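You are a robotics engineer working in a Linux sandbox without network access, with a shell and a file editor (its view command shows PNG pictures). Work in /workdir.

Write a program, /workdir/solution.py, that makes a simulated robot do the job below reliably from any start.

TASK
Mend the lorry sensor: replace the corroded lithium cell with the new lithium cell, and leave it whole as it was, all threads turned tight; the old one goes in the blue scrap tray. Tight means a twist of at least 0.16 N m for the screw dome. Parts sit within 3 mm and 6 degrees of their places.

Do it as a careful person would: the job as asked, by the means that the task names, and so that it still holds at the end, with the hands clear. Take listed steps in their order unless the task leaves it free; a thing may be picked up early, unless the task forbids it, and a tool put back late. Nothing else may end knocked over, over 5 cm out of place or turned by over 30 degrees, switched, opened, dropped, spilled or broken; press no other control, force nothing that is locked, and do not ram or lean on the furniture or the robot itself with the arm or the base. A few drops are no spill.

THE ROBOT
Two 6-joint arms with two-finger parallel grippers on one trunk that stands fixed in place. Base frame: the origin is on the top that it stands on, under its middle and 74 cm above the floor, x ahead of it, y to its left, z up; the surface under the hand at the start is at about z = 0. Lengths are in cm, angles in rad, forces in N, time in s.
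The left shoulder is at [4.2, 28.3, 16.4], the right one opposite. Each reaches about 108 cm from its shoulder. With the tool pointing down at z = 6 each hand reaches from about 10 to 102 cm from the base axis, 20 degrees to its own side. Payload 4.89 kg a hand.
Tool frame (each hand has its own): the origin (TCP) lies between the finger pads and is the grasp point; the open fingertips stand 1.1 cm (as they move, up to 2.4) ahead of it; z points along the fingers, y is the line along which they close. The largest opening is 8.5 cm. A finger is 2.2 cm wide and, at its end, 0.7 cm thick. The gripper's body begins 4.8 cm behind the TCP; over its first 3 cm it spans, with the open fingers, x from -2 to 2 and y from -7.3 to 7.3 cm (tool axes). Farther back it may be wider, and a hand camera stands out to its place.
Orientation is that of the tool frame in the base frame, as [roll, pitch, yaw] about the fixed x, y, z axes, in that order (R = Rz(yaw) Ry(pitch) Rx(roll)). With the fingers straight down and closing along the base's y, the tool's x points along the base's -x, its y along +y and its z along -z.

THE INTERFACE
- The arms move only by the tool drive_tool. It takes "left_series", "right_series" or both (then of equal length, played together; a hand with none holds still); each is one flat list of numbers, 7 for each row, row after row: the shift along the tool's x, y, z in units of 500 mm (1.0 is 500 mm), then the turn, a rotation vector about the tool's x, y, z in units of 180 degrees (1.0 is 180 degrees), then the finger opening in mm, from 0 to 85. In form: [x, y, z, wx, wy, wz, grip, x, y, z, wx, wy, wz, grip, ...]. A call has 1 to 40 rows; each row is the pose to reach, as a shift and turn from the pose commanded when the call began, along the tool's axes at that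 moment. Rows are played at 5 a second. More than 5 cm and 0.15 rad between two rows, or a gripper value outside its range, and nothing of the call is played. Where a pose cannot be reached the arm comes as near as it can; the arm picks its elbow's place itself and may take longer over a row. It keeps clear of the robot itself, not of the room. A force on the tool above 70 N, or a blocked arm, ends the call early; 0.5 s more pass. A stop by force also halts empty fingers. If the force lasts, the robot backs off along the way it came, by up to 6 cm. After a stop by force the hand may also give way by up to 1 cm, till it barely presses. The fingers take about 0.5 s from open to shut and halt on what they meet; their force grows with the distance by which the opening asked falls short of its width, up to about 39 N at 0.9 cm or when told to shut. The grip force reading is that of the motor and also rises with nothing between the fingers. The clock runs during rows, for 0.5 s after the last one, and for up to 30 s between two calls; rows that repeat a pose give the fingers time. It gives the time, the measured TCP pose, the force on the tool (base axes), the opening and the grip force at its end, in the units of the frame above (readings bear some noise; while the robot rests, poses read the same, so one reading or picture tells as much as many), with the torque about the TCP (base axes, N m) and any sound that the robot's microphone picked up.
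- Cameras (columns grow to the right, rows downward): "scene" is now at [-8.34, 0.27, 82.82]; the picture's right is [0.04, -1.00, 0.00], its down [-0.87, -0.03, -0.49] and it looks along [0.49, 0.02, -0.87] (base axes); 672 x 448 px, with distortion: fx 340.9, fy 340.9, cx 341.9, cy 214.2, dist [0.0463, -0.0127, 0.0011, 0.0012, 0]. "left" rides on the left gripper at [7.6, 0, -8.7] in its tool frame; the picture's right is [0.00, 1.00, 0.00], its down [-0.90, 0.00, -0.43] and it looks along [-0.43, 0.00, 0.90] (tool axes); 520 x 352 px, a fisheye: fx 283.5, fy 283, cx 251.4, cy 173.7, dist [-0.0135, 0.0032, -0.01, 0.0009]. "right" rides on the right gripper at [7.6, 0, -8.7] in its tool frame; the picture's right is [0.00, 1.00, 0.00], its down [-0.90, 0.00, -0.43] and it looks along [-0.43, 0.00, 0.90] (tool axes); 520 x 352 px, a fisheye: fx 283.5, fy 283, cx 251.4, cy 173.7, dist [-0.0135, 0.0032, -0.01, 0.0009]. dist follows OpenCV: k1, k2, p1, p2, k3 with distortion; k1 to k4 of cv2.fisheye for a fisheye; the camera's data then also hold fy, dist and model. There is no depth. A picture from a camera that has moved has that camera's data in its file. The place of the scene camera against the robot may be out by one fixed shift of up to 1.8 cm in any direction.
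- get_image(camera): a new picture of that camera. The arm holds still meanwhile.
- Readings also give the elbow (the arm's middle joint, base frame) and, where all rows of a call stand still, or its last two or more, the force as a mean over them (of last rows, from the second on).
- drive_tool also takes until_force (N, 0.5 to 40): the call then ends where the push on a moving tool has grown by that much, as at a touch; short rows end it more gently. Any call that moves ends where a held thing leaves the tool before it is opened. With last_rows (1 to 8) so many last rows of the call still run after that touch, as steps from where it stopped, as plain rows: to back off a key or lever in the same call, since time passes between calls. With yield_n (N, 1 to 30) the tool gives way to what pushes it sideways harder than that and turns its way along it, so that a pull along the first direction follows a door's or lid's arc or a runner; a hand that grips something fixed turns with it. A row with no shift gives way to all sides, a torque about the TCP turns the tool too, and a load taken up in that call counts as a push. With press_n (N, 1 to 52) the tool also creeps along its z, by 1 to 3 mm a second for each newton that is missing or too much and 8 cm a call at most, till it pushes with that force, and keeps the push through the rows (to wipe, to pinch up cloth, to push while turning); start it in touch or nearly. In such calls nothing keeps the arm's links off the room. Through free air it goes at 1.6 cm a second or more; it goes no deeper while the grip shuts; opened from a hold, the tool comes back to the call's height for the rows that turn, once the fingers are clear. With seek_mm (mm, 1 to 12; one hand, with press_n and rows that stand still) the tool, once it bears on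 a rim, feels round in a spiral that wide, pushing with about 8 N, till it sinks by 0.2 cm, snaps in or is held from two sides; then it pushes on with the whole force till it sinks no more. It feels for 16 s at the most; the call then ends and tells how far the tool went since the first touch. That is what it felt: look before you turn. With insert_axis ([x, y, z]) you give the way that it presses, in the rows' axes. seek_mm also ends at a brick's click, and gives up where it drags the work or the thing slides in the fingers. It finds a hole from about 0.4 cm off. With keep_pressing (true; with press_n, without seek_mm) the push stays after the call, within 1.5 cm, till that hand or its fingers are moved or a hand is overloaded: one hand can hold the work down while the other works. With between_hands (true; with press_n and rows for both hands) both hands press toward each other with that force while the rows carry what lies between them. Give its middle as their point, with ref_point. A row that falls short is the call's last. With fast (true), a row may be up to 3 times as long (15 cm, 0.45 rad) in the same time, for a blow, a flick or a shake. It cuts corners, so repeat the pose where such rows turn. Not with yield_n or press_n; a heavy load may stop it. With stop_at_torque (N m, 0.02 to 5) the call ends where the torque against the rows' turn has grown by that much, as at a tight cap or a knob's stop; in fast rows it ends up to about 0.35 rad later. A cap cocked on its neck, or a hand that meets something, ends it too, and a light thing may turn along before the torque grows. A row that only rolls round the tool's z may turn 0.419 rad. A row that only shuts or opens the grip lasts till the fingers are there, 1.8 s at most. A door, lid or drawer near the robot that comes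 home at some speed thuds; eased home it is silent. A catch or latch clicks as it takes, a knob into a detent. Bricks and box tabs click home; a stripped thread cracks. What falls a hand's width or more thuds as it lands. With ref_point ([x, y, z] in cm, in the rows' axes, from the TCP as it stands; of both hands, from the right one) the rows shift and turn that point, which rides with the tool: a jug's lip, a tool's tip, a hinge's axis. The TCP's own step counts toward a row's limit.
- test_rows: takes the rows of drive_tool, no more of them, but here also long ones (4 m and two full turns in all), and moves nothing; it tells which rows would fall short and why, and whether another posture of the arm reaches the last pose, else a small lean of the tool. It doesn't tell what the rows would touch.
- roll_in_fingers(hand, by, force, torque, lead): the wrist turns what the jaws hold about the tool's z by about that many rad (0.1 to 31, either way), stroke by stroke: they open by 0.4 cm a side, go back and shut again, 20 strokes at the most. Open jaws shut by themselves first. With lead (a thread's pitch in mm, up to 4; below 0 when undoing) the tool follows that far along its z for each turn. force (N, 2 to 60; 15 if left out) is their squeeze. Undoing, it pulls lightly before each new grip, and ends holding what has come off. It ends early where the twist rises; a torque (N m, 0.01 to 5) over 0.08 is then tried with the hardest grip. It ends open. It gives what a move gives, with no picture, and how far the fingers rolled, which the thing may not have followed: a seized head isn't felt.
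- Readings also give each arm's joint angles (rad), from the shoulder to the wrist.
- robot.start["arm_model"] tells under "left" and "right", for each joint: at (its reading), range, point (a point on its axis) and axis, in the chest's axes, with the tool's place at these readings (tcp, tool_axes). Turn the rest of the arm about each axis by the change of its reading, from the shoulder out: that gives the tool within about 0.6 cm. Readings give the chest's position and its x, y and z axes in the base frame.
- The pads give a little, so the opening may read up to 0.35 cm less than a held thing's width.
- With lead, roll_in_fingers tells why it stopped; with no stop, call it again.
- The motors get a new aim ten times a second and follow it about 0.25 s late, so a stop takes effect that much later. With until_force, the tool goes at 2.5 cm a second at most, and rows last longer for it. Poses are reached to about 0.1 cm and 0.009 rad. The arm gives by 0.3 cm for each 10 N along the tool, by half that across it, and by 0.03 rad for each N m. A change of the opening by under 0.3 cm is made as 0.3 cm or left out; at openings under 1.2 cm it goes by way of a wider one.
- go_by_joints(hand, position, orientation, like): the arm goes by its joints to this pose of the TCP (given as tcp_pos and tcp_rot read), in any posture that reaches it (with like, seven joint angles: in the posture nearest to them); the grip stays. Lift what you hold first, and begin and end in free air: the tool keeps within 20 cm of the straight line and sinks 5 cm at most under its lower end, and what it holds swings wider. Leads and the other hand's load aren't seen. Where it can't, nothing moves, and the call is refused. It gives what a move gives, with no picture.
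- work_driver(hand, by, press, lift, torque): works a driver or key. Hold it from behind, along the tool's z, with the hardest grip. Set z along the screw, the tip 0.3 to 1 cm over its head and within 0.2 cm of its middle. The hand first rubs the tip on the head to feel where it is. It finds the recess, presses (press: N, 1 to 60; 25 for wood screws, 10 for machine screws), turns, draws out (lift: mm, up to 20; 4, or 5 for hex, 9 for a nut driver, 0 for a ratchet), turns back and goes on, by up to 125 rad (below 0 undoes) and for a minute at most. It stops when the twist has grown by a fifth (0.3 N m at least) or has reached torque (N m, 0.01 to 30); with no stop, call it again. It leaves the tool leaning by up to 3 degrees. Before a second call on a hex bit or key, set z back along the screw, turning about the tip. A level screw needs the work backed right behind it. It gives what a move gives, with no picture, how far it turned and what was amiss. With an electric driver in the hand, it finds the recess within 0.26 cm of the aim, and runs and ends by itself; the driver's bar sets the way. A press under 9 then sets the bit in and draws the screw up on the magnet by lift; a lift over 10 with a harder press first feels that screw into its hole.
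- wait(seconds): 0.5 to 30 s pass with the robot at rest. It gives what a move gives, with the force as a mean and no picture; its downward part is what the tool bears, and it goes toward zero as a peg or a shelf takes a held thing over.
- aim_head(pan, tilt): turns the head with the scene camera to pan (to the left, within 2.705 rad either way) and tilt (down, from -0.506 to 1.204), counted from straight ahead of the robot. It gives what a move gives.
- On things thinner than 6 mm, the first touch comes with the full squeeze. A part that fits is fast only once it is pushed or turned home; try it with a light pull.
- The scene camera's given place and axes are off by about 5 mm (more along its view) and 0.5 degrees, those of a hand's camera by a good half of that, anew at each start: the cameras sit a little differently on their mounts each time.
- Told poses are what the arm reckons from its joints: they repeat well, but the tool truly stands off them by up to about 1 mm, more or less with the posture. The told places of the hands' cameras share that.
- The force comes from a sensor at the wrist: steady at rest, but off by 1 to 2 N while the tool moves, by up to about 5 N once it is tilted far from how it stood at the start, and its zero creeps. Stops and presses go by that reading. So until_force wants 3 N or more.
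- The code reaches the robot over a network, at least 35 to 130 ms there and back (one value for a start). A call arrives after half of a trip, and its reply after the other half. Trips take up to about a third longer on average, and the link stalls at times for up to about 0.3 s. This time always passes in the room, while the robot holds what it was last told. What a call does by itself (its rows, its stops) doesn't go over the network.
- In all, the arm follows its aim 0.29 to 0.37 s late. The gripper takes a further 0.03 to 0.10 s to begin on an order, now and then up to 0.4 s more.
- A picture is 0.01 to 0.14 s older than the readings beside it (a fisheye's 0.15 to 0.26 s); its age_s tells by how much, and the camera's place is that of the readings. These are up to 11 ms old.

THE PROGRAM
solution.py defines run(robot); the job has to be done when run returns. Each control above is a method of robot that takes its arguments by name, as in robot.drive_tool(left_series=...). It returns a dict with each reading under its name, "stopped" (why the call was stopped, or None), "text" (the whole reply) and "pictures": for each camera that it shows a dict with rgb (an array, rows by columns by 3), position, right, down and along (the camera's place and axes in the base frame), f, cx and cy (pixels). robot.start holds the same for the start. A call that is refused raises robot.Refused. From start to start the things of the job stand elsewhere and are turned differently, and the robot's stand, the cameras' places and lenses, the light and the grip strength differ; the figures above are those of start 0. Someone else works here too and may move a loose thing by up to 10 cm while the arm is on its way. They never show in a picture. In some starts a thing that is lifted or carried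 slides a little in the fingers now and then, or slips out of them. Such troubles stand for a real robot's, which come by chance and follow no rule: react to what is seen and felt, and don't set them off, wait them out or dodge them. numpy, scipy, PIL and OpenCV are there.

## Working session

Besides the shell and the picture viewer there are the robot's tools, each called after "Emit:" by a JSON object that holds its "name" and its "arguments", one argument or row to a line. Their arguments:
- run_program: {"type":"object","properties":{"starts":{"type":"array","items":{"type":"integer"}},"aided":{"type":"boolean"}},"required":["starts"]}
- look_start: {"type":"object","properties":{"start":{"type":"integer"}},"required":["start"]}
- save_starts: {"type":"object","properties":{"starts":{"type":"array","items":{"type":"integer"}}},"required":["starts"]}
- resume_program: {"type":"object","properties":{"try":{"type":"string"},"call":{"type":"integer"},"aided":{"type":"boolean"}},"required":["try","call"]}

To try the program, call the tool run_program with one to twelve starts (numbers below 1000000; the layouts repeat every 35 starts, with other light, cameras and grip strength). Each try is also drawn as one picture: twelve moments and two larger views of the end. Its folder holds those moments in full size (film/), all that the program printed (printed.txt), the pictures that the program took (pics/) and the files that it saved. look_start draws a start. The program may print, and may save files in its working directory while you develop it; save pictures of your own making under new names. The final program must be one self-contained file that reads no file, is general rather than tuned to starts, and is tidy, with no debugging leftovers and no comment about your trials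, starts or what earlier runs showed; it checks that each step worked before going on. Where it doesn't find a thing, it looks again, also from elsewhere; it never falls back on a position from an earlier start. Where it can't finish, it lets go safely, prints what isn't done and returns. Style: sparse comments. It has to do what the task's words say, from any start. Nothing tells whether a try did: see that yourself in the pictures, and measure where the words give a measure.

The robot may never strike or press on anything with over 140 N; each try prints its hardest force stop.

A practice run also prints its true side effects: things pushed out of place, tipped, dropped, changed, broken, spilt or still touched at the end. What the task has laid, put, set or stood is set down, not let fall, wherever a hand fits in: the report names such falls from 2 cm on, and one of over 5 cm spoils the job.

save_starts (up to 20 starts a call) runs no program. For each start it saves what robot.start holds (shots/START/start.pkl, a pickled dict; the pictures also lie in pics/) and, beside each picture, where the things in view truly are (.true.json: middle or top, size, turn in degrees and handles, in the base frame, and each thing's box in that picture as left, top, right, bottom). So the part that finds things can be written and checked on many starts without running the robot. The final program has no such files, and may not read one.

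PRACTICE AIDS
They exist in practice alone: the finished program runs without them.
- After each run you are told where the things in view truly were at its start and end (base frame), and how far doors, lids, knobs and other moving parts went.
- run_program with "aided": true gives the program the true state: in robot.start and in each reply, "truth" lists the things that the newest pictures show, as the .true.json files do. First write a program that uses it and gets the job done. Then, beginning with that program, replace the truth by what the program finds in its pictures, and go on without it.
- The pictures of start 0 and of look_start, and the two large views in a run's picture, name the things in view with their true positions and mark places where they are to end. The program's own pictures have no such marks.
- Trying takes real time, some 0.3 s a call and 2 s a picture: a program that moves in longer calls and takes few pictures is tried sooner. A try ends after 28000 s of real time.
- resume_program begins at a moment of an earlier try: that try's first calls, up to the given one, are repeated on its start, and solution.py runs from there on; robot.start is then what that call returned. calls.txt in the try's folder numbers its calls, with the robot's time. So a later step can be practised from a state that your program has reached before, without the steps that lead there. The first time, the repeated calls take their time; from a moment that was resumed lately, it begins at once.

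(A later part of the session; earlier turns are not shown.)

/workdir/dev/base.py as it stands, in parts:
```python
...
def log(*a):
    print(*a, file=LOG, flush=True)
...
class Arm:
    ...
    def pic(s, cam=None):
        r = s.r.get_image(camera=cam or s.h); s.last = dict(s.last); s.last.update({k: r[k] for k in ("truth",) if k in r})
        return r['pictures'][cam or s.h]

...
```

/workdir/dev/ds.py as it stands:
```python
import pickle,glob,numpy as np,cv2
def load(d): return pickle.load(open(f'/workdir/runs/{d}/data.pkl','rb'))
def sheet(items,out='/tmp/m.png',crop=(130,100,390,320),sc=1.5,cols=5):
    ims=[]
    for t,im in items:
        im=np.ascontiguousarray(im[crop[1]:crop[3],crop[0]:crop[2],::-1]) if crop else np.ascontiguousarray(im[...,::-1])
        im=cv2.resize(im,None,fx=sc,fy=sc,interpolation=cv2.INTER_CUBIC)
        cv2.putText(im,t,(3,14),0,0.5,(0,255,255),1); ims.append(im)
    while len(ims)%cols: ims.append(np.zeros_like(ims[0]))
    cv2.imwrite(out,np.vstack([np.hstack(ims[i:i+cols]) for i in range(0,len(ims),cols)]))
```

View /tmp/m.png

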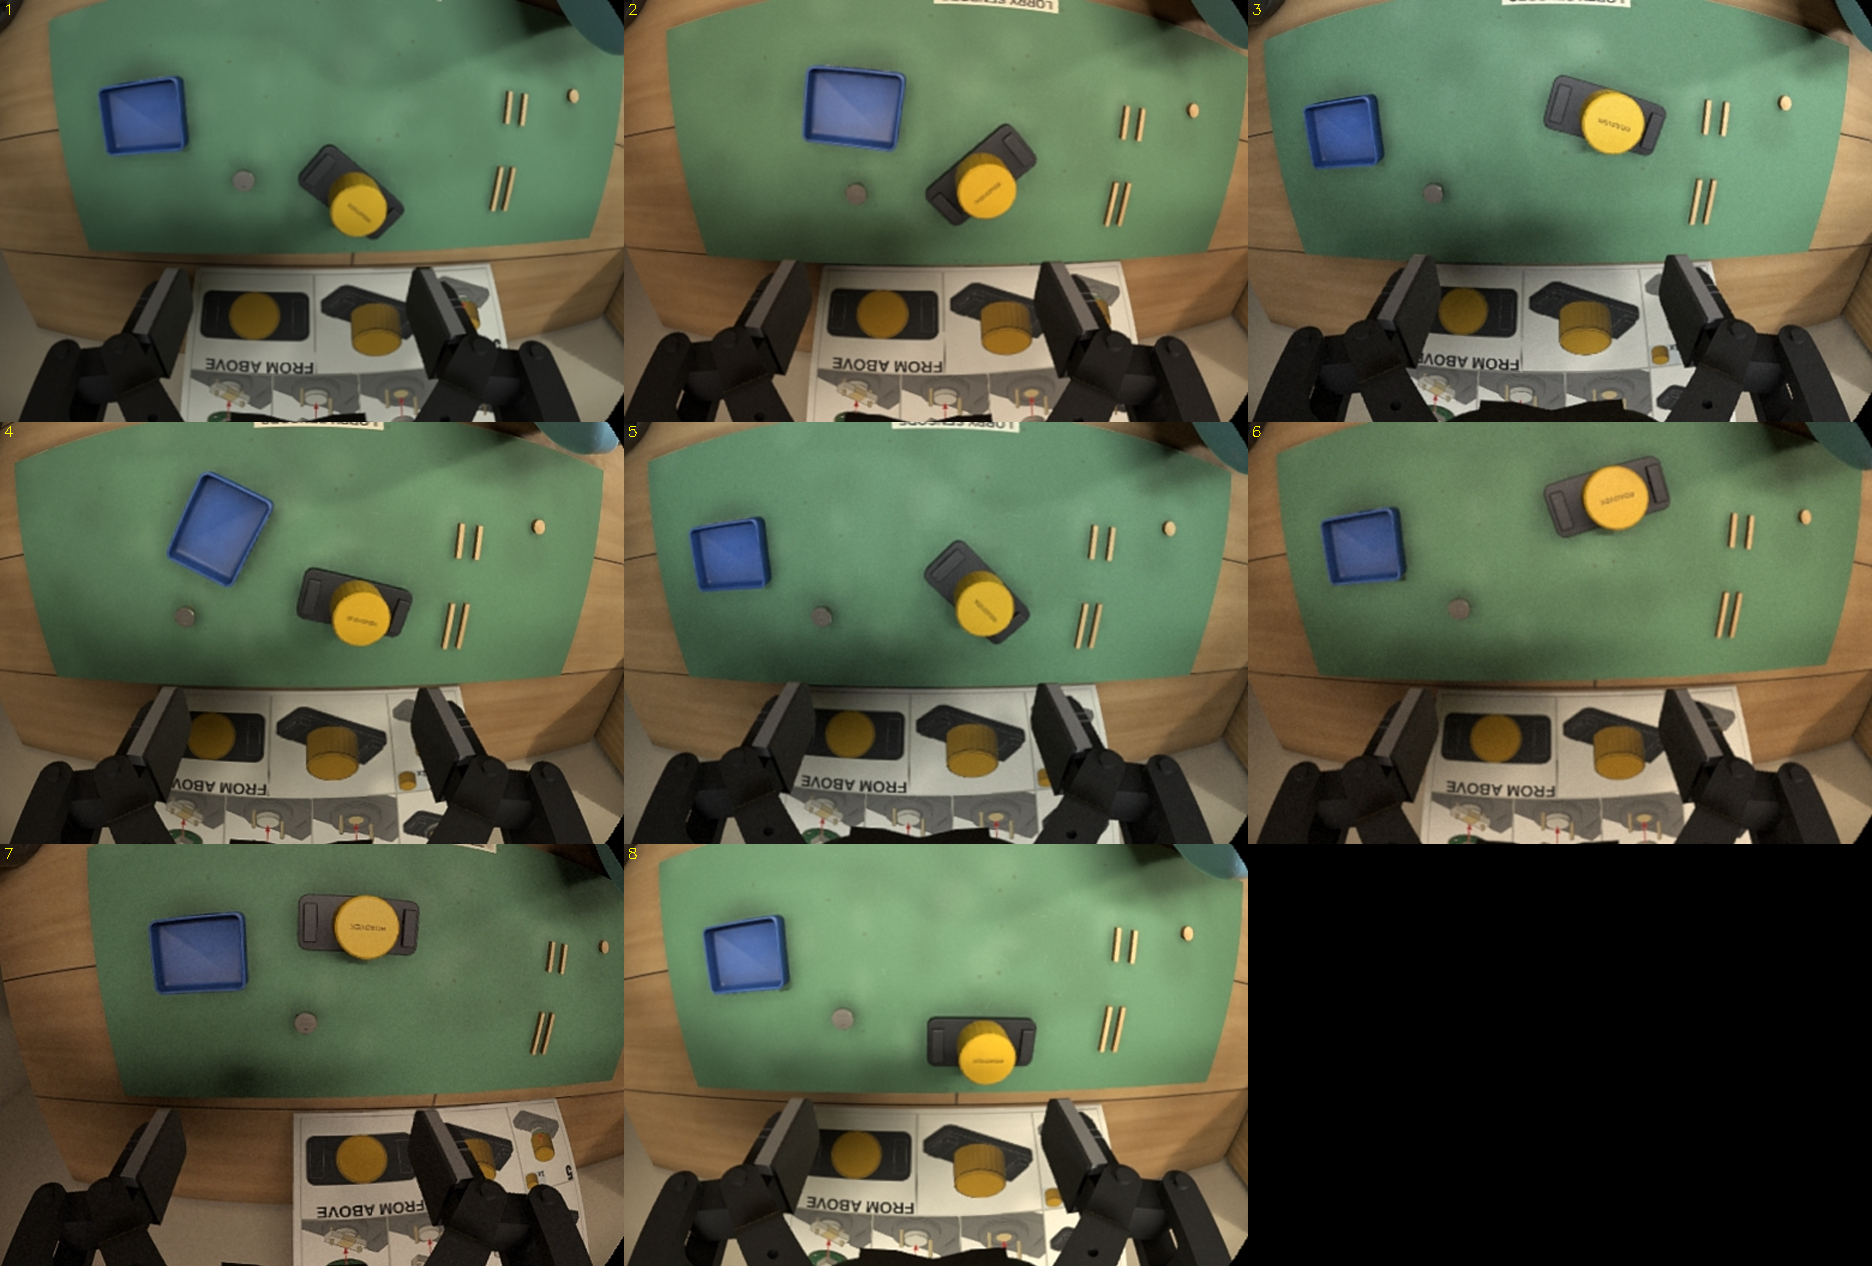

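View /tmp/m2.png

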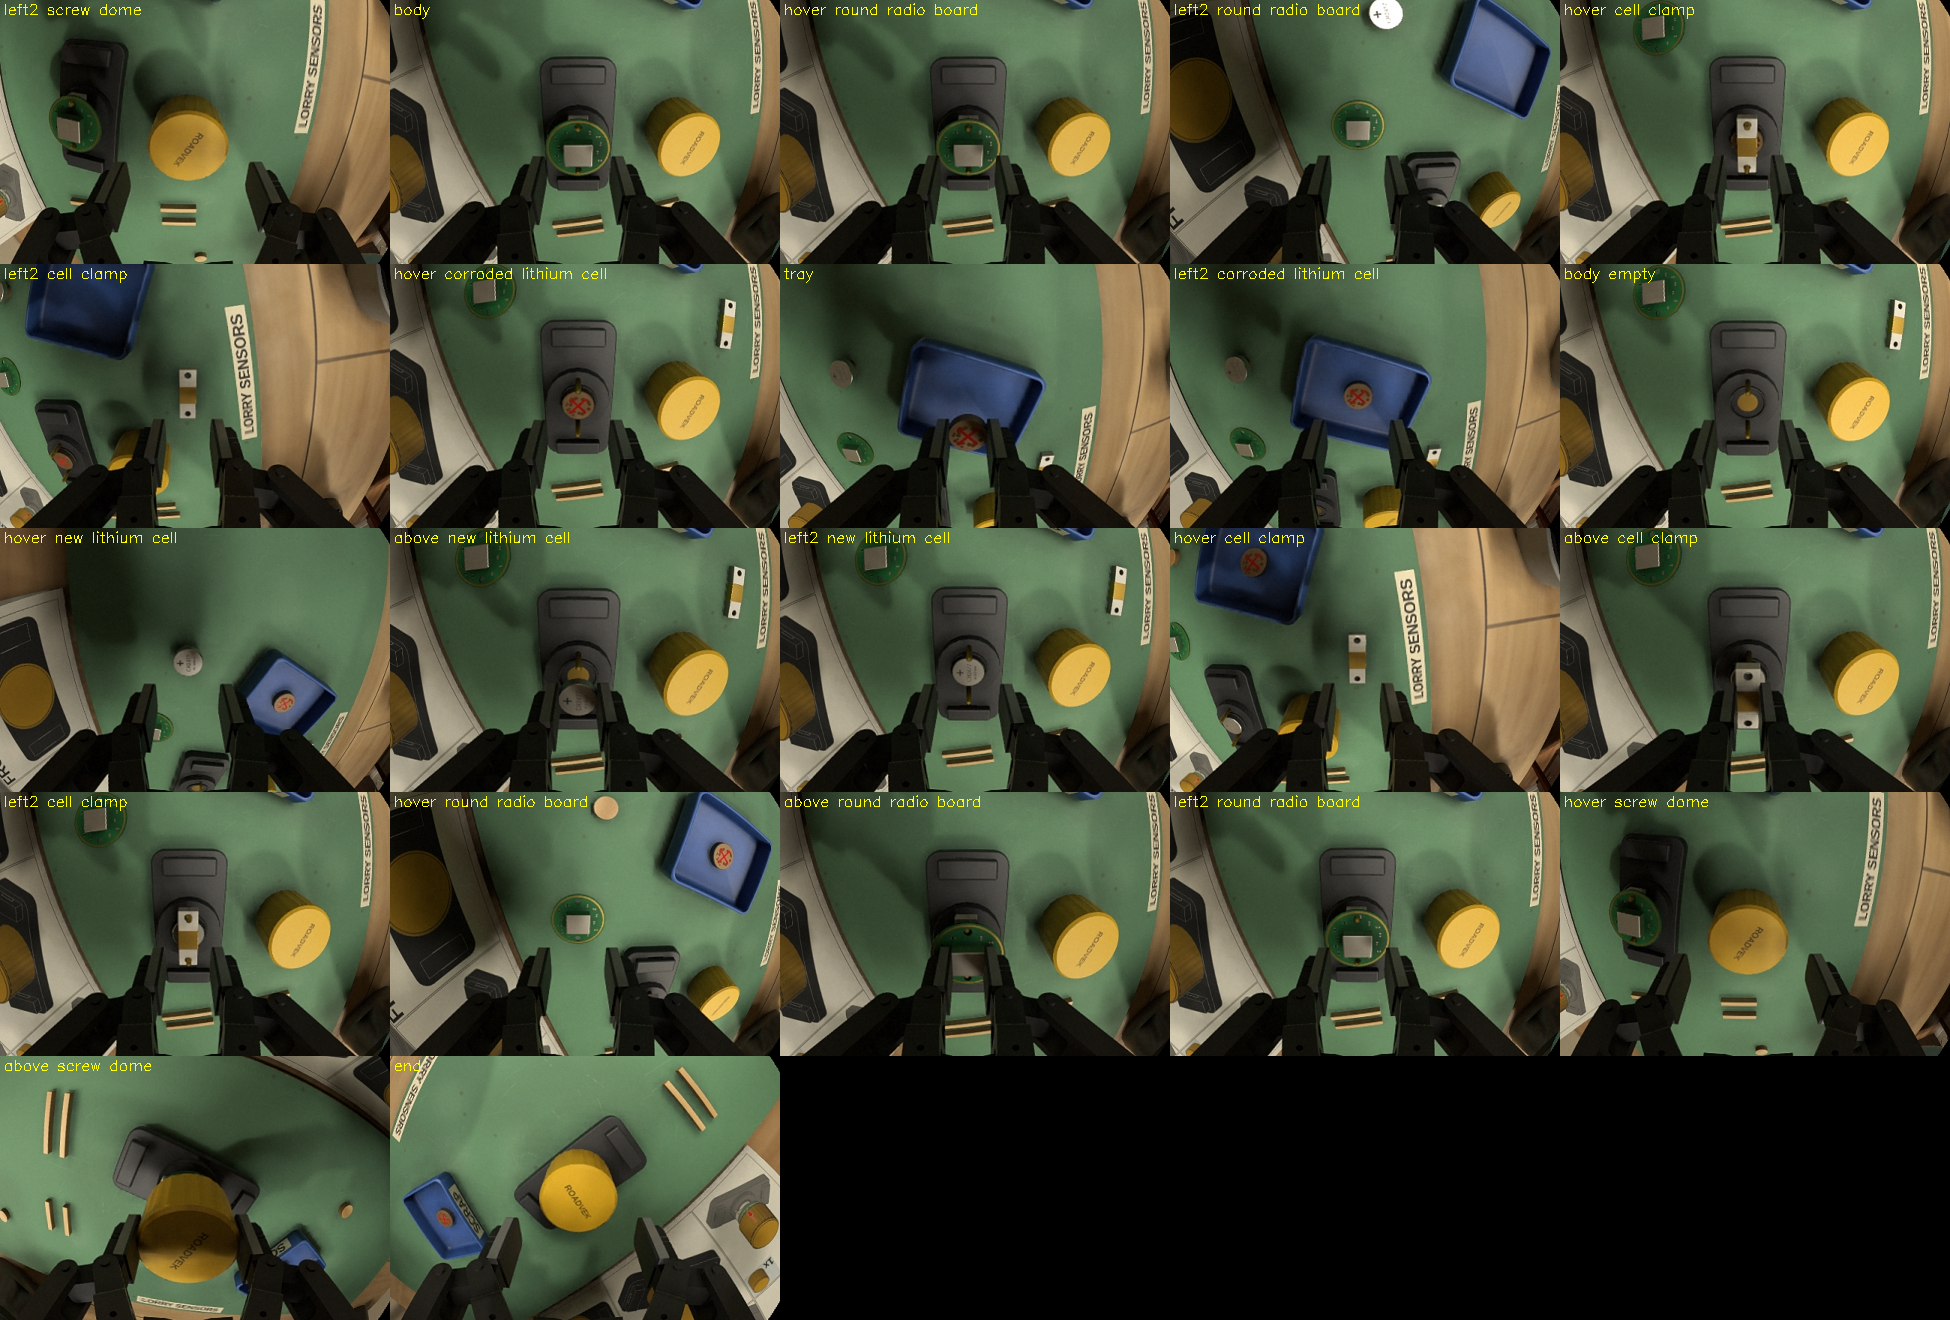

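```bash
cd /workdir/dev; cat > /tmp/a.py <<'E'
import sys; sys.path.insert(0,'/workdir/dev')
from ds import *
import json
np.set_printoptions(precision=2,suppress=True,linewidth=200)
for s in range(0,35):
    st=pickle.load(open(f'/workdir/shots/{s}/start.pkl','rb'))
    T={t['name']:t for t in json.load(open(f'/workdir/shots/{s}/pics/000_scene.true.json'))['things']}
    L=T.get('lorry sensor leaflet',{})
    print(s,st['left_tcp_pos'],np.array(st['left_tcp_rot']),st['right_tcp_pos'],np.array(st['right_tcp_rot']),L.get('centre'),T['lorry sensor body']['centre'],T['lorry sensor body']['yaw'])
print([j for j in st['arm_model']['right'].items()])
E
python3 /tmp/a.py
```

```text
0 [59.24, 21.34, 30.08] [-3.14  0.   -3.14] [53.64, -31.31, 35.27] [3.14 0.   3.14] [59.9, 4.7, 13.3] [26.9, -1.4, 3.2] -105.0
1 [49.56, 26.26, 28.49] [-3.14  0.    3.14] [52.02, -21.0, 28.73] [3.14 0.   3.14] [59.8, 9.0, 13.3] [38.8, 8.1, 3.2] -129.0
2 [50.36, 24.76, 25.86] [-3.14  0.   -3.14] [53.49, -17.01, 27.76] [-3.14  0.    3.14] [59.8, 9.0, 13.3] [37.2, 7.7, 3.2] -47.0
3 [64.08, 26.46, 26.08] [-3.14  0.   -3.14] [61.13, -33.82, 33.25] [-3.14  0.    3.14] [59.8, -1.0, 13.3] [30.5, 3.2, 3.2] -105.0
4 [47.87, 29.3, 30.91] [3.14 0.   3.14] [55.61, -7.44, 35.96] [-3.14  0.    3.14] [60.0, 8.5, 13.3] [37.7, 13.2, 3.2] -103.0
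5 [54.86, 24.2, 32.5] [ 3.14  0.   -3.14] [51.32, -22.62, 35.22] [-3.14  0.   -3.14] [59.8, 4.0, 13.3] [36.7, 6.8, 3.2] -134.0
6 [58.87, 29.4, 26.09] [-3.14  0.   -3.14] [53.82, -15.97, 35.36] [3.14 0.   3.14] [59.8, 9.0, 13.3] [25.6, 9.0, 3.2] -71.0
7 [57.35, 18.47, 35.37] [ 3.14  0.   -3.14] [58.02, -33.8, 28.14] [ 3.14 -0.    3.14] [59.5, 16.1, 13.3] [26.4, 1.7, 3.2] -91.0
8 [55.3, 29.52, 29.07] [ 3.14  0.   -3.14] [53.74, -16.14, 36.05] [-3.14  0.    3.14] [59.8, 9.0, 13.3] [40.1, 11.3, 3.2] -90.0
9 [56.74, 35.51, 25.74] [3.14 0.   3.14] [54.39, -13.7, 35.72] [-3.14  0.   -3.14] [59.3, 9.3, 13.3] [40.2, 8.1, 3.2] -74.0
10 [51.69, 21.93, 26.05] [-3.14  0.   -3.14] [57.83, -22.23, 26.14] [3.14 0.   3.14] [59.8, 9.0, 13.3] [42.3, 5.4, 3.2] -114.0
11 [58.72, 20.81, 32.19] [-3.14  0.   -3.14] [61.43, -33.14, 28.06] [-3.14  0.   -3.14] [59.8, 9.0, 13.3] [25.2, 2.2, 3.2] -49.0
12 [56.66, 27.4, 35.49] [-3.14  0.    3.14] [55.56, -23.1, 28.71] [ 3.14  0.   -3.14] [59.8, 9.0, 13.3] [40.4, 8.3, 3.2] -95.0
13 [56.18, 38.81, 25.29] [ 3.14 -0.   -3.14] [46.54, -9.48, 35.79] [-3.14  0.    3.14] [59.8, 9.0, 13.3] [26.6, 10.4, 3.2] -96.0
14 [51.76, 21.67, 35.37] [-3.14  0.    3.14] [49.5, -26.44, 34.61] [3.14 0.   3.14] [59.6, 11.2, 13.3] [35.0, 3.2, 3.2] -139.0
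15 [59.6, 16.81, 30.63] [3.14 0.   3.14] [52.12, -35.95, 26.29] [-3.14  0.   -3.14] [59.8, 4.0, 13.3] [37.2, -1.6, 3.2] -84.0
16 [57.41, 29.75, 31.92] [ 3.14  0.   -3.14] [54.26, -27.1, 32.74] [-3.14  0.    3.14] [59.8, 9.0, 13.3] [24.3, 5.8, 3.2] -56.0
17 [55.18, 26.03, 27.26] [-3.14  0.    3.14] [57.75, -23.75, 30.08] [3.14 0.   3.14] [59.8, 9.0, 13.3] [26.7, 2.4, 3.2] -70.0
18 [46.11, 31.96, 32.42] [3.14 0.   3.14] [54.91, -11.34, 31.06] [ 3.14  0.   -3.14] [59.6, 10.3, 13.3] [32.7, 11.4, 3.2] -130.0
19 [55.51, 7.87, 26.94] [-3.14 -0.   -3.14] [48.5, -36.94, 29.51] [ 3.14  0.   -3.14] [59.9, 11.2, 13.3] [25.3, -4.1, 3.2] -112.0
20 [55.62, 21.05, 35.68] [-3.14  0.   -3.14] [54.36, -24.53, 30.3] [3.14 0.   3.14] [59.8, 4.0, 13.3] [26.8, 0.6, 3.2] -119.0
21 [49.64, 26.19, 25.72] [3.14 0.   3.14] [59.41, -23.21, 30.74] [ 3.14  0.   -3.14] [59.8, 4.0, 13.3] [37.6, 9.2, 3.2] -62.0
22 [63.2, 44.01, 26.92] [ 3.14  0.   -3.14] [54.55, -13.13, 29.04] [ 3.14  0.   -3.14] [59.8, 9.0, 13.3] [21.8, 8.2, 3.2] -80.0
23 [58.33, 36.42, 26.43] [-3.14  0.   -3.14] [54.78, -12.05, 35.45] [3.14 0.   3.14] [59.8, 14.0, 13.3] [34.0, 8.2, 3.2] -81.0
24 [55.9, 49.84, 33.5] [3.14 0.   3.14] [55.56, -7.43, 29.53] [3.14 0.   3.14] [60.3, 11.9, 13.3] [32.4, 15.0, 3.2] -65.0
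25 [55.54, 51.21, 25.78] [-3.14  0.    3.14] [55.72, -6.46, 35.11] [-3.14  0.   -3.14] [59.8, 9.0, 13.3] [29.8, 17.0, 3.2] -137.0
26 [60.17, 53.6, 26.43] [3.14 0.   3.14] [55.68, -7.08, 33.09] [-3.14  0.    3.14] [59.8, 14.0, 13.3] [36.8, 20.7, 3.2] -127.0
27 [46.45, 38.5, 28.15] [3.14 0.   3.14] [55.83, -5.98, 28.98] [ 3.14  0.   -3.14] [59.8, 14.0, 13.3] [42.5, 14.1, 3.2] -60.0
28 [48.05, 55.03, 35.95] [-3.14  0.   -3.14] [47.49, -0.02, 33.72] [ 3.14  0.   -3.14] [60.2, 12.2, 13.3] [29.5, 19.5, 3.2] -53.0
29 [54.75, 12.29, 33.96] [-3.14  0.    3.14] [50.37, -24.72, 35.35] [3.14 0.   3.14] [59.8, 9.0, 13.3] [29.6, -0.6, 3.2] -143.0
30 [54.4, 13.47, 27.9] [-3.14  0.    3.14] [58.0, -36.13, 28.03] [-3.14  0.    3.14] [59.8, 9.0, 13.3] [27.9, -2.9, 3.2] -127.0
31 [51.8, 33.38, 30.97] [-3.14  0.    3.14] [54.67, -12.75, 35.33] [ 3.14  0.   -3.14] [59.9, 6.5, 13.3] [29.2, 12.4, 3.2] -55.0
32 [56.67, 52.06, 35.23] [-3.14  0.    3.14] [55.87, -4.47, 32.26] [ 3.14  0.   -3.14] [60.2, 7.9, 13.3] [33.2, 14.6, 3.2] -34.0
33 [54.8, 35.53, 26.71] [ 3.14 -0.   -3.14] [52.26, -20.43, 35.88] [-3.14  0.   -3.14] [59.9, 7.7, 13.3] [39.0, 8.8, 3.2] -110.0
34 [55.02, 11.28, 27.28] [-3.14  0.   -3.14] [48.02, -28.89, 30.65] [ 3.14  0.   -3.14] [59.8, 4.0, 13.3] [40.2, -1.5, 3.2] -98.0
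[('at', [-0.0082, -0.16877, 0.0, 1.82788, 1.65963, 1.56992, -0.00995]), ('range', [[-2.96706, 2.96706], [-1.65806, 1.95477], [0.0, 0.0], [0.03491, 2.86234], [-1.15192, 4.76475], [-2.96706, 2.96706], [-3.05433, 3.05433]]), ('point', [[6.0, -42.0, 0.0], [6.11, -28.2, 0.0], [6.11, -28.2, 0.0], [-1.14, -41.24, 41.9], [37.91, -41.56, 38.45], [38.02, -28.86, 38.45], [48.02, -28.94, 28.45]]), ('axis', [[0.0, 0.0, 1.0], [0.0082, 1.0, 0.0], [0.0, 0.0, 0.0], [0.0082, 1.0, 0.0], [-0.0082, -1.0, 0.0], [-1.0, 0.0082, -0.0007], [0.0007, 0.0008, -1.0]]), ('slides', [False, False, False, False, False, False, False]), ('tcp', [48.03, -28.92, 14.25]), ('tool_axes', [[-1.0, -0.0017, -0.0007], [-0.0017, 1.0, 0.0008], [0.0007, 0.0008, -1.0]])]
```

```bash
cd /workdir/dev; cat > v1.py <<'E'
import cv2
import numpy as np
from scipy.spatial.transform import Rotation

# Lengths are in cm. A pose is [x, y, z, yaw, pitch, roll] of the middle of a thing's underside.
X, Y, Z, YAW, PITCH, ROLL = range(6)
LIGHT, GREEN, WARM = range(3)
MAT, GREY, GOLD, BLUE = range(4)

BOARD_TOP = 1.1
POST_SPAN = 1.77
POST_TOP = 4.2


def frame(pose):
    return Rotation.from_euler('ZYX', pose[3:6]).as_matrix()


def placed(points, pose):
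    return np.asarray(points, float) @ frame(pose).T + pose[:3]


def level(xy, z, yaw=0.0):
    return np.array([xy[0], xy[1], z, yaw, 0, 0], float)


def shifted(pose, delta):
    """The pose moved along its own level axes."""
    c, s = np.cos(pose[YAW]), np.sin(pose[YAW])
    return pose + np.r_[c * delta[X] - s * delta[Y], s * delta[X] + c * delta[Y], delta[2:6]]


def relative(pose, origin):
    """The shift that takes origin to pose."""
    d = pose - origin
    c, s = np.cos(origin[YAW]), np.sin(origin[YAW])
    return np.r_[c * d[X] + s * d[Y], c * d[Y] - s * d[X], d[2:6]]


def apart(a, b):
    return float(np.hypot(a[0] - b[0], a[1] - b[1]))


def wrap(angle, period=2 * np.pi):
    return (angle + period / 2) % period - period / 2


def ramp(value, low, high):
    return np.clip((value - low) / (high - low), 0, 1)


def circle(radius, z, x=0.0):
    a = np.linspace(0, 2 * np.pi, 40, endpoint=False)
    return np.c_[x + radius * np.cos(a), radius * np.sin(a), np.full(len(a), z)]


def oblong(hx, hy, z, corner=0.0):
    a = np.linspace(0, np.pi / 2, 6 if corner else 1)
    return np.vstack([np.c_[sx * (hx - corner) + corner * np.cos(a + k * np.pi / 2),
                            sy * (hy - corner) + corner * np.sin(a + k * np.pi / 2), np.full(len(a), z)]
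                      for k, (sx, sy) in enumerate([(1, 1), (-1, 1), (-1, -1), (1, -1)])])


def box(xs, ys, zs):
    return np.array([[x, y, z] for x in xs for y in ys for z in zs], float)


def along(loop, spacing):
    """Evenly spaced points on a closed polygon, with their tangents."""
    side = np.roll(loop, -1, 0) - loop
    length = np.linalg.norm(side, axis=1) + 1e-9
    ends = np.cumsum(length)
    n = max(10, int(ends[-1] / spacing))
    s = (np.arange(n) + 0.5) * ends[-1] / n
    i = np.searchsorted(ends, s)
    tangent = side[i] / length[i, None]
    return loop[i] + tangent * (s - ends[i] + length[i])[:, None], tangent


def sample(image, uv):
    uv = np.asarray(uv, np.float32)
    flat = uv.reshape(-1, uv.shape[-2], 2)
    out = cv2.remap(image, flat, None, cv2.INTER_LINEAR, borderMode=cv2.BORDER_REPLICATE)
    return out.reshape(uv.shape[:-1] + image.shape[2:])


def tints(rgb):
    """Log brightness, greenness and warmth; the last two hardly change with shade."""
    r, g, b = np.moveaxis(np.log(rgb + 6.0), -1, 0)
    return np.stack([(r + g + b) / 3, g - (r + b) / 2, r - b], -1)


def grid(middle, half, step):
    s = np.arange(-round(half / step), round(half / step) + 1) * step
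    u, v = np.meshgrid(s, s)
    return placed(np.dstack([u, v, 0 * u]), middle)


class View:
    """One picture with its camera model, white-balanced on the green board."""

    def __init__(self, pic, mount=np.zeros(6)):
        self.pic = pic
        self.aim(mount)
        rgb = pic['rgb'].astype(np.float32)
        t = tints(cv2.blur(rgb, (5, 5))[::4, ::4])
        mat = (t[..., GREEN] > 0.17) & (np.abs(t[..., WARM]) < 0.45) & (t[..., LIGHT] > 3.5)
        cast = np.median(t[mat], 0) if mat.sum() > 200 else (4.6, 0.28, 0.0)
        self.rgb = rgb * np.exp([-cast[WARM] / 2, 0.28 - cast[GREEN], cast[WARM] / 2]).astype(np.float32)
        r, g, b = np.moveaxis(cv2.GaussianBlur(110 * (self.rgb / 110) ** 2.2, (0, 0), 0.7), -1, 0)
        self.linear = np.dstack([(r + g + b) / 3, g - (r + b) / 2, r - b])
        t = tints(cv2.GaussianBlur(self.rgb, (0, 0), 1.0))
        gold, blue = ramp(t[..., WARM], 0.38, 0.65), ramp(-t[..., WARM], 0.25, 0.42)
        mat = ramp(t[..., GREEN], 0.11, 0.2)
        plain = 1 - gold - blue
        self.kinds = np.dstack([mat * plain, (1 - mat) * plain, gold, blue]).astype(np.float32)
        self.hidden = np.ones(rgb.shape[:2], np.uint8)
        self.hidden[3:-3, 3:-3] = 0

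    def aim(self, mount):
        axes = np.array([self.pic['right'], self.pic['down'], self.pic['along']], float).T
        self.eye = self.pic['position'] + axes @ mount[:3]
        self.axes = axes @ Rotation.from_rotvec(mount[3:]).as_matrix()

    def project(self, points):
        q = (np.asarray(points, float) - self.eye) @ self.axes
        k = self.pic['dist']
        if self.pic['model'] == 'fisheye':
            r = np.hypot(q[..., 0], q[..., 1]) + 1e-9
            t = np.arctan2(r, q[..., 2])
            s = np.minimum(t, 1.3) ** 2
            gain = t * (1 + s * (k[0] + s * (k[1] + s * (k[2] + s * k[3])))) / r
            x, y = q[..., 0] * gain, q[..., 1] * gain
        else:
            a, b = np.moveaxis(q[..., :2] / np.maximum(q[..., 2:], 1e-3), -1, 0)
            r = a * a + b * b
            s = np.minimum(r, 2.0)
            gain = 1 + s * (k[0] + s * (k[1] + s * k[4]))
            x = a * gain + 2 * k[2] * a * b + k[3] * (r + 2 * a * a)
            y = b * gain + 2 * k[3] * a * b + k[2] * (r + 2 * b * b)
        return np.stack([self.pic['cx'] + self.pic['f'] * x, self.pic['cy'] + self.pic['fy'] * y], -1)

    def silhouette(self, solid):
        """Indices of the corners of a convex solid that make its outline."""
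        q = (solid - self.eye) @ self.axes
        flat = q[:, :2] / np.maximum(q[:, 2:], 0.5)
        return cv2.convexHull(flat.astype(np.float32) * 1000, returnPoints=False)[:, 0]

    def cover(self, solids, margin=2):
        """The mask of hidden pixels with these convex solids added."""
        mask = self.hidden.copy()
        for solid in solids:
            loop = solid[self.silhouette(solid)]
            uv = self.project(along(loop, 0.1)[0]).clip(-2000, 2000).round().astype(np.int32)
            cv2.fillPoly(mask, [uv], 1)
            cv2.polylines(mask, [uv], True, 1, 2 * margin + 1)
        return mask

    def colours(self, points):
        """The kinds of colour seen at these points (none where hidden), and which points are in sight."""
        uv = self.project(points).clip(-2000, 2000)
        seen = sample(self.hidden, uv.round()) == 0
        return sample(self.kinds, uv) * seen[..., None], seen


class Line:
    """A contour of a model: where a channel rises (sign 1) or falls (-1) outwards, or has a ridge (0)."""

    def __init__(self, points, channel, sign, spacing=0.1, solid=False, front=False, sharp=False):
        self.points, self.channel, self.sign, self.spacing = points, channel, sign, spacing
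        self.solid, self.front, self.sharp = solid, front, sharp

    def match(self, view, pose, reach, hidden):
        """For the points in sight: place in the model, normal in the picture, the edge found, its weight."""
        loop = self.points[view.silhouette(placed(self.points, pose))] if self.solid else self.points
        points, tangent = along(loop, self.spacing)
        uv = view.project(placed(points, pose))
        t = view.project(placed(points + 0.01 * tangent, pose)) - uv
        t /= np.linalg.norm(t, axis=1, keepdims=True) + 1e-12
        normal = np.c_[t[:, 1], -t[:, 0]]
        normal *= np.sign(np.sum(normal * (uv - uv.mean(0))))
        ok = sample(hidden, uv.round()) == 0
        points, uv, t, normal = points[ok], uv[ok], t[ok], normal[ok]
        if not ok.any():
            return points, normal, uv, np.zeros(0)
        s = np.arange(-2 * reach - 6, 2 * reach + 7) * 0.5
        side = np.array([-1.2, 0, 1.2])[:, None, None]
        profile = sample(view.linear, uv[:, None, None] + normal[:, None, None] * s[:, None] + t[:, None, None] * side).mean(1)
        value, light = profile[..., self.channel], profile[..., LIGHT] + 2
        if self.sign:
            step = profile[:, 7:-3] - profile[:, 3:-7]
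            gain = np.linalg.norm(step, axis=2) if self.sharp else self.sign * step[..., self.channel]
            if self.channel != LIGHT:
                tint = value / light
                gain *= ramp(self.sign * (tint[:, 10:] - tint[:, :-10]), 0, 0.2)
        else:
            gain = value[:, 5:-5] - np.maximum(value[:, 10:], value[:, :-10]) / 2 - (value[:, 10:] + value[:, :-10]) / 4
        gain, s = gain / light.mean(1, keepdims=True), s[5:-5]
        i = 1 + np.argmax(gain[:, 1:-1] * (1 - 0.4 * (s[1:-1] / reach) ** 2), 1)
        a, b, c = (gain[np.arange(len(i)), i + k] for k in (-1, 0, 1))
        offset = s[i] + 0.25 * np.clip((a - c) / np.minimum(a - 2 * b + c, -1e-6), -2, 2)
        weight = ramp(b, 0.04, 0.16) * (b >= 0.98 * np.maximum(a, c))
        return points, normal, uv + normal * offset[:, None], weight


def solve(residual, start, spread, weight, scale):
    """Robust least squares with a prior of that spread round zero."""
    x = np.array(start, float)
    prior = 1 / np.asarray(spread, float) ** 2
    for _ in range(4):
        r = residual(x)
        jac = np.stack([(residual(x + d) - r) / 1e-4 for d in np.eye(len(x)) * 1e-4], 1)
        w = weight / (1 + (r / scale) ** 2) ** 2
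        x -= np.linalg.solve(jac.T @ (w[:, None] * jac) + np.diag(prior), jac.T @ (w * r) + prior * x)
    return x


class Thing:
    """A model: rounded footprint, patches of colour to find it by, contours to measure it by."""

    def __init__(self, name, size, corner, patches, lines, blockers=(), period=None, grip=None, seat=None):
        self.name, self.corner, self.patches, self.lines, self.blockers = name, corner, patches, lines, blockers
        self.half, self.height = np.array(size[:2]) / 2, size[2]
        self.period, self.seat = period, seat
        self.width, self.bite = grip or (None, None)
        self.solid = np.vstack([oblong(*self.half, z, corner) for z in (0, self.height)])

    def outside(self, x, y):
        """Signed distance from the footprint."""
        dx, dy = np.abs(x) - self.half[0] + self.corner, np.abs(y) - self.half[1] + self.corner
        return np.hypot(np.maximum(dx, 0), np.maximum(dy, 0)) + np.minimum(np.maximum(dx, dy), 0) - self.corner

    def candidates(self, view, middle, reach):
        """Poses within reach of middle where the colours suit, best first."""
        step = 0.15 if self.half[0] < 2.5 else 0.3
        size = np.hypot(*self.half) + 1.5
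        points = grid(level(middle, middle[Z] + 0.7 * min(self.height, 3)), reach + size, step)
        kinds, seen = view.colours(points)
        kinds = kinds + 0.4 * ~seen[..., None]
        turns = np.arange(0, np.pi, np.pi / 15) if self.period and self.half[0] > self.half[1] else [0.0]
        scores = []
        for yaw in turns:
            x, y, _ = np.moveaxis(grid(level((0, 0), 0, -yaw), size, step), -1, 0)
            score = 1.0
            for wanted, region in self.patches:
                kernel = region(np.abs(x), np.abs(y), self.outside(x, y)).astype(np.float32)
                score = score * cv2.filter2D(kinds[..., wanted].sum(-1).astype(np.float32), -1, kernel / kernel.sum())
            scores.append(score)
        best = np.max(scores, 0) * seen * (np.linalg.norm(points[..., :2] - middle[:2], axis=-1) <= reach)
        found = []
        while best.max() > 0.2 and len(found) < 4:
            i = np.unravel_index(best.argmax(), best.shape)
            found.append((best[i], level(points[i], middle[Z], turns[np.argmax([score[i] for score in scores])])))
            best *= np.linalg.norm(points - points[i], axis=-1) > self.half[0]
        return found

    def fit(self, views, start, spread, blockers=(), reaches=(7, 4, 2, 2), mount=None):
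        """Lay the contours on the edges in the views. Returns the pose and the share of each contour found.

        spread bounds the pose's change along its own axes; a given camera mount is refined in place.
        """
        spread = np.r_[spread, [0.35] * 3 + [0.005] * 3 if mount is not None else [0] * 6, [0.5] * len(self.lines)]
        spread[YAW] *= self.period is not None
        free = np.flatnonzero(spread)
        x = np.zeros(len(spread))
        if mount is not None:
            x[6:12] = mount

        def residual(values):
            x[free] = values
            pose = shifted(start, x)
            turn = frame(pose).T
            if mount is not None:
                for view in views:
                    view.aim(x[6:12])
            return np.concatenate([np.sum((view.project(points @ turn + pose[:3]) - found) * normal, 1) + x[12 + k]
                                   for view, k, points, normal, found, _ in pairs])

        for reach in reaches:
            pose = shifted(start, x)
            pairs = []
            for view in views:
                hidden = view.cover([placed(solid, pose) for solid in (*self.blockers, *blockers)])
                pairs += [(view, k) + line.match(view, pose, reach, view.hidden if line.front else hidden)
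                          for k, line in enumerate(self.lines)]
            weight = np.concatenate([pair[-1] for pair in pairs])
            if weight.sum() < 5:
                return pose, np.zeros(len(self.lines))
            miss = residual(solve(residual, x[free], spread[free], weight * 0.5, reach / 2.5))
        if mount is not None:
            mount[:] = x[6:12]
        owner = np.concatenate([np.full(len(pair[-1]), pair[1]) for pair in pairs])
        good = (weight > 0.3) & (np.abs(miss) < 1.0)
        shares = [good[owner == k].sum() / max(8, np.sum(owner == k)) for k in range(len(self.lines))]
        Thing.last = pairs, x, miss
        return shifted(start, x), np.array(shares)


PLATE = np.vstack([oblong(6.2, 2.9, 0, 1.0), oblong(6.2, 2.9, 1.03, 1.0)])
LUGS = [box((4.4 * s, 5.7 * s), (-1.9, 1.9), (1.0, 1.6)) for s in (-1, 1)]
STACK = np.vstack([circle(2.6, 1.0), circle(2.6, 2.0), circle(2.45, 3.8), circle(1.4, 4.7)])
SHELL = np.vstack([circle(2.9, 0), circle(2.9, 3.8), circle(2.7, 4.0)])
CAN = box((-0.88, 0.88), (-0.99, 0.99), (0.16, 1.0))

BODY = Thing('sensor body', (12.4, 5.8, 1.4), 1.0,
             [([GREY], lambda x, y, out: (out < -0.3) & (x > 3.5)),
              ([GREY, GOLD], lambda x, y, out: out < -0.3),
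              ([MAT], lambda x, y, out: (out > 0.4) & (out < 1.4) & (x > 2.5))],
             [Line(PLATE, GREEN, 1, 0.2, solid=True)], LUGS + [STACK], period=np.pi)
TRAY = Thing('scrap tray', (10, 8, 2.4), 0.6,
             [([BLUE], lambda x, y, out: out < -0.2),
              ([MAT, GREY, GOLD], lambda x, y, out: (out > 0.3) & (out < 1.3))],
             [Line(np.vstack([oblong(5, 4, 2.4, 0.6), oblong(4.8, 3.8, 0, 0.6)]), WARM, 1, 0.3, solid=True)], period=np.pi)
DOME = Thing('screw dome', (5.8, 5.8, 4.0), 2.9,
             [([GOLD], lambda x, y, out: out < -0.2),
              ([MAT, GREY, BLUE], lambda x, y, out: (out > 0.6) & (out < 1.5))],
             [Line(SHELL, WARM, -1, 0.2, solid=True)], grip=(5.8, 2.0), seat=1.25)
RADIO = Thing('radio board', (4.8, 4.8, 1.0), 2.4,
              [([GREY], lambda x, y, out: out < -1.7),
               ([MAT], lambda x, y, out: (out > -0.9) & (out < -0.4))],
              [Line(circle(2.21, 0.15), WARM, 0, 0.15), Line(oblong(0.88, 0.98, 1.0), GREEN, 1, front=True, sharp=True)],
              [CAN], period=2 * np.pi, grip=(2.0, 0.32), seat=3.6)
CLAMP = Thing('cell clamp', (4.52, 1.4, 0.8), 0.0,
              [([GREY], lambda x, y, out: (out < -0.1) & (x > 1.0)),
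               ([GOLD, GREY], lambda x, y, out: (out < -0.1) & (x < 0.7)),
               ([MAT, BLUE], lambda x, y, out: (out > 0.4) & (out < 1.0))],
              [Line(oblong(2.26, 0.69, 0.76), LIGHT, -1, 0.15), Line(oblong(0.8, 0.7, 0.79), WARM, -1),
               Line(circle(0.25, 0.76, POST_SPAN), LIGHT, 1), Line(circle(0.25, 0.76, -POST_SPAN), LIGHT, 1)],
              period=np.pi, grip=(1.4, 0.15), seat=2.8)
NEW_CELL = Thing('new cell', (2.45, 2.45, 0.77), 1.225,
                 [([GREY], lambda x, y, out: out < -0.15),
                  ([MAT, BLUE], lambda x, y, out: (out > 0.3) & (out < 1.0))],
                 [Line(circle(1.2, 0.77), GREEN, 1, sharp=True)], grip=(2.45, 0.35), seat=2.0)
OLD_CELL = Thing('corroded cell', (2.45, 2.45, 0.77), 1.225,
                 [([GOLD], lambda x, y, out: out < -0.15),
                  ([MAT, BLUE, GREY], lambda x, y, out: (out > 0.3) & (out < 1.0))],
                 [Line(circle(1.2, 0.77), WARM, -1, sharp=True)], grip=(2.45, 0.35), seat=2.0)
E
cat > h1.py <<'E'
import sys; sys.path.insert(0,'/workdir/dev')
from ds import *
from v1 import *
np.set_printoptions(precision=2,suppress=True,linewidth=200)
MO=pickle.load(open('/workdir/dev/mo.pkl','rb'))
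def tipz(w): return float(np.interp(w, [0, 1.4, 2.4, 3.5, 4.5, 5.8, 7.0, 8.5], [2.4, 2.39, 2.35, 2.26, 2.11, 1.88, 1.56, 1.05]))
def fingers(p,R,w):
    t=tipz(w); out=[]
    for s in(-1,1):
        out.append(box((-1.1,1.1),(s*w/2,s*(w/2+.75)),(t-3.9,t))@R.T+p)
        out.append(np.vstack([box((-.8,.8),(s*(w/2+.7),s*(w/2+1.3)),(t-1.2,)),box((-1.6,1.6),(s*(w/2+.6),s*(w/2+2.4)),(t-3.9,))])@R.T+p)
        out.append(box((-2,2),(s*(w/2),s*7.3),(t-3.7,-5))@R.T+p)
    return out
def mk(d,mount=np.zeros(6)):
    v=View(d['pic'],mount); v.hidden=v.cover(fingers(*d['pose'],d['op']),3); return v
NAMES={BODY:'lorry sensor body',TRAY:'scrap tray',DOME:'screw dome',RADIO:'round radio board',CLAMP:'cell clamp',NEW_CELL:'new lithium cell',OLD_CELL:'corroded lithium cell'}
def tp(d,T):
    t=d['truth'].get(NAMES[T])
    if t is None: return None
    return np.r_[t['centre'][:2],t['foot_top_z'][0],np.radians(t['yaw']),0,0]
def drawlast(v,pose,sc=3,k0=None):
    im=cv2.resize(np.clip(v.rgb*1.3,0,255).astype(np.uint8),None,fx=sc,fy=sc,interpolation=cv2.INTER_CUBIC)
    h=cv2.resize(v.hidden,None,fx=sc,fy=sc,interpolation=cv2.INTER_NEAREST)
    cv2.drawContours(im,cv2.findContours(h,cv2.RETR_LIST,cv2.CHAIN_APPROX_NONE)[0],-1,(0,0,255),1)
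    for vv,k,P,N,U,W in Thing.last[0]:
        if len(P)==0 or vv is not v: continue
        for u,f,w in zip(v.project(placed(P,pose)),U,W):
            cv2.circle(im,tuple(((u+.5)*sc-.5).round().astype(int).tolist()),1,(255,0,255),-1)
            if w>0.3: cv2.circle(im,tuple(((f+.5)*sc-.5).round().astype(int).tolist()),1,(0,255,255),-1)
    return im
def kindsim(v):
    return (v.kinds@np.array([[0,140,0],[200,200,200],[255,160,0],[0,0,255]],float)*(1-.7*v.hidden[...,None])).astype(np.uint8)
E
cat > /tmp/a.py <<'E'
import sys; sys.path.insert(0,'/workdir/dev')
from h1 import *
it=[]
for s in (1,3,6,7):
    D=load(f'014_start{s}')
    for t in ('over','hover cell clamp','left2 corroded lithium cell','hover new lithium cell','left2 round radio board'):
        d=[d for d in D if d['tag']==t][0]
        it.append((t,kindsim(mk(d,MO[s]))))
sheet(it,crop=None,sc=0.75,cols=5)
E
python3 /tmp/a.py
```

```text
(no output)
```

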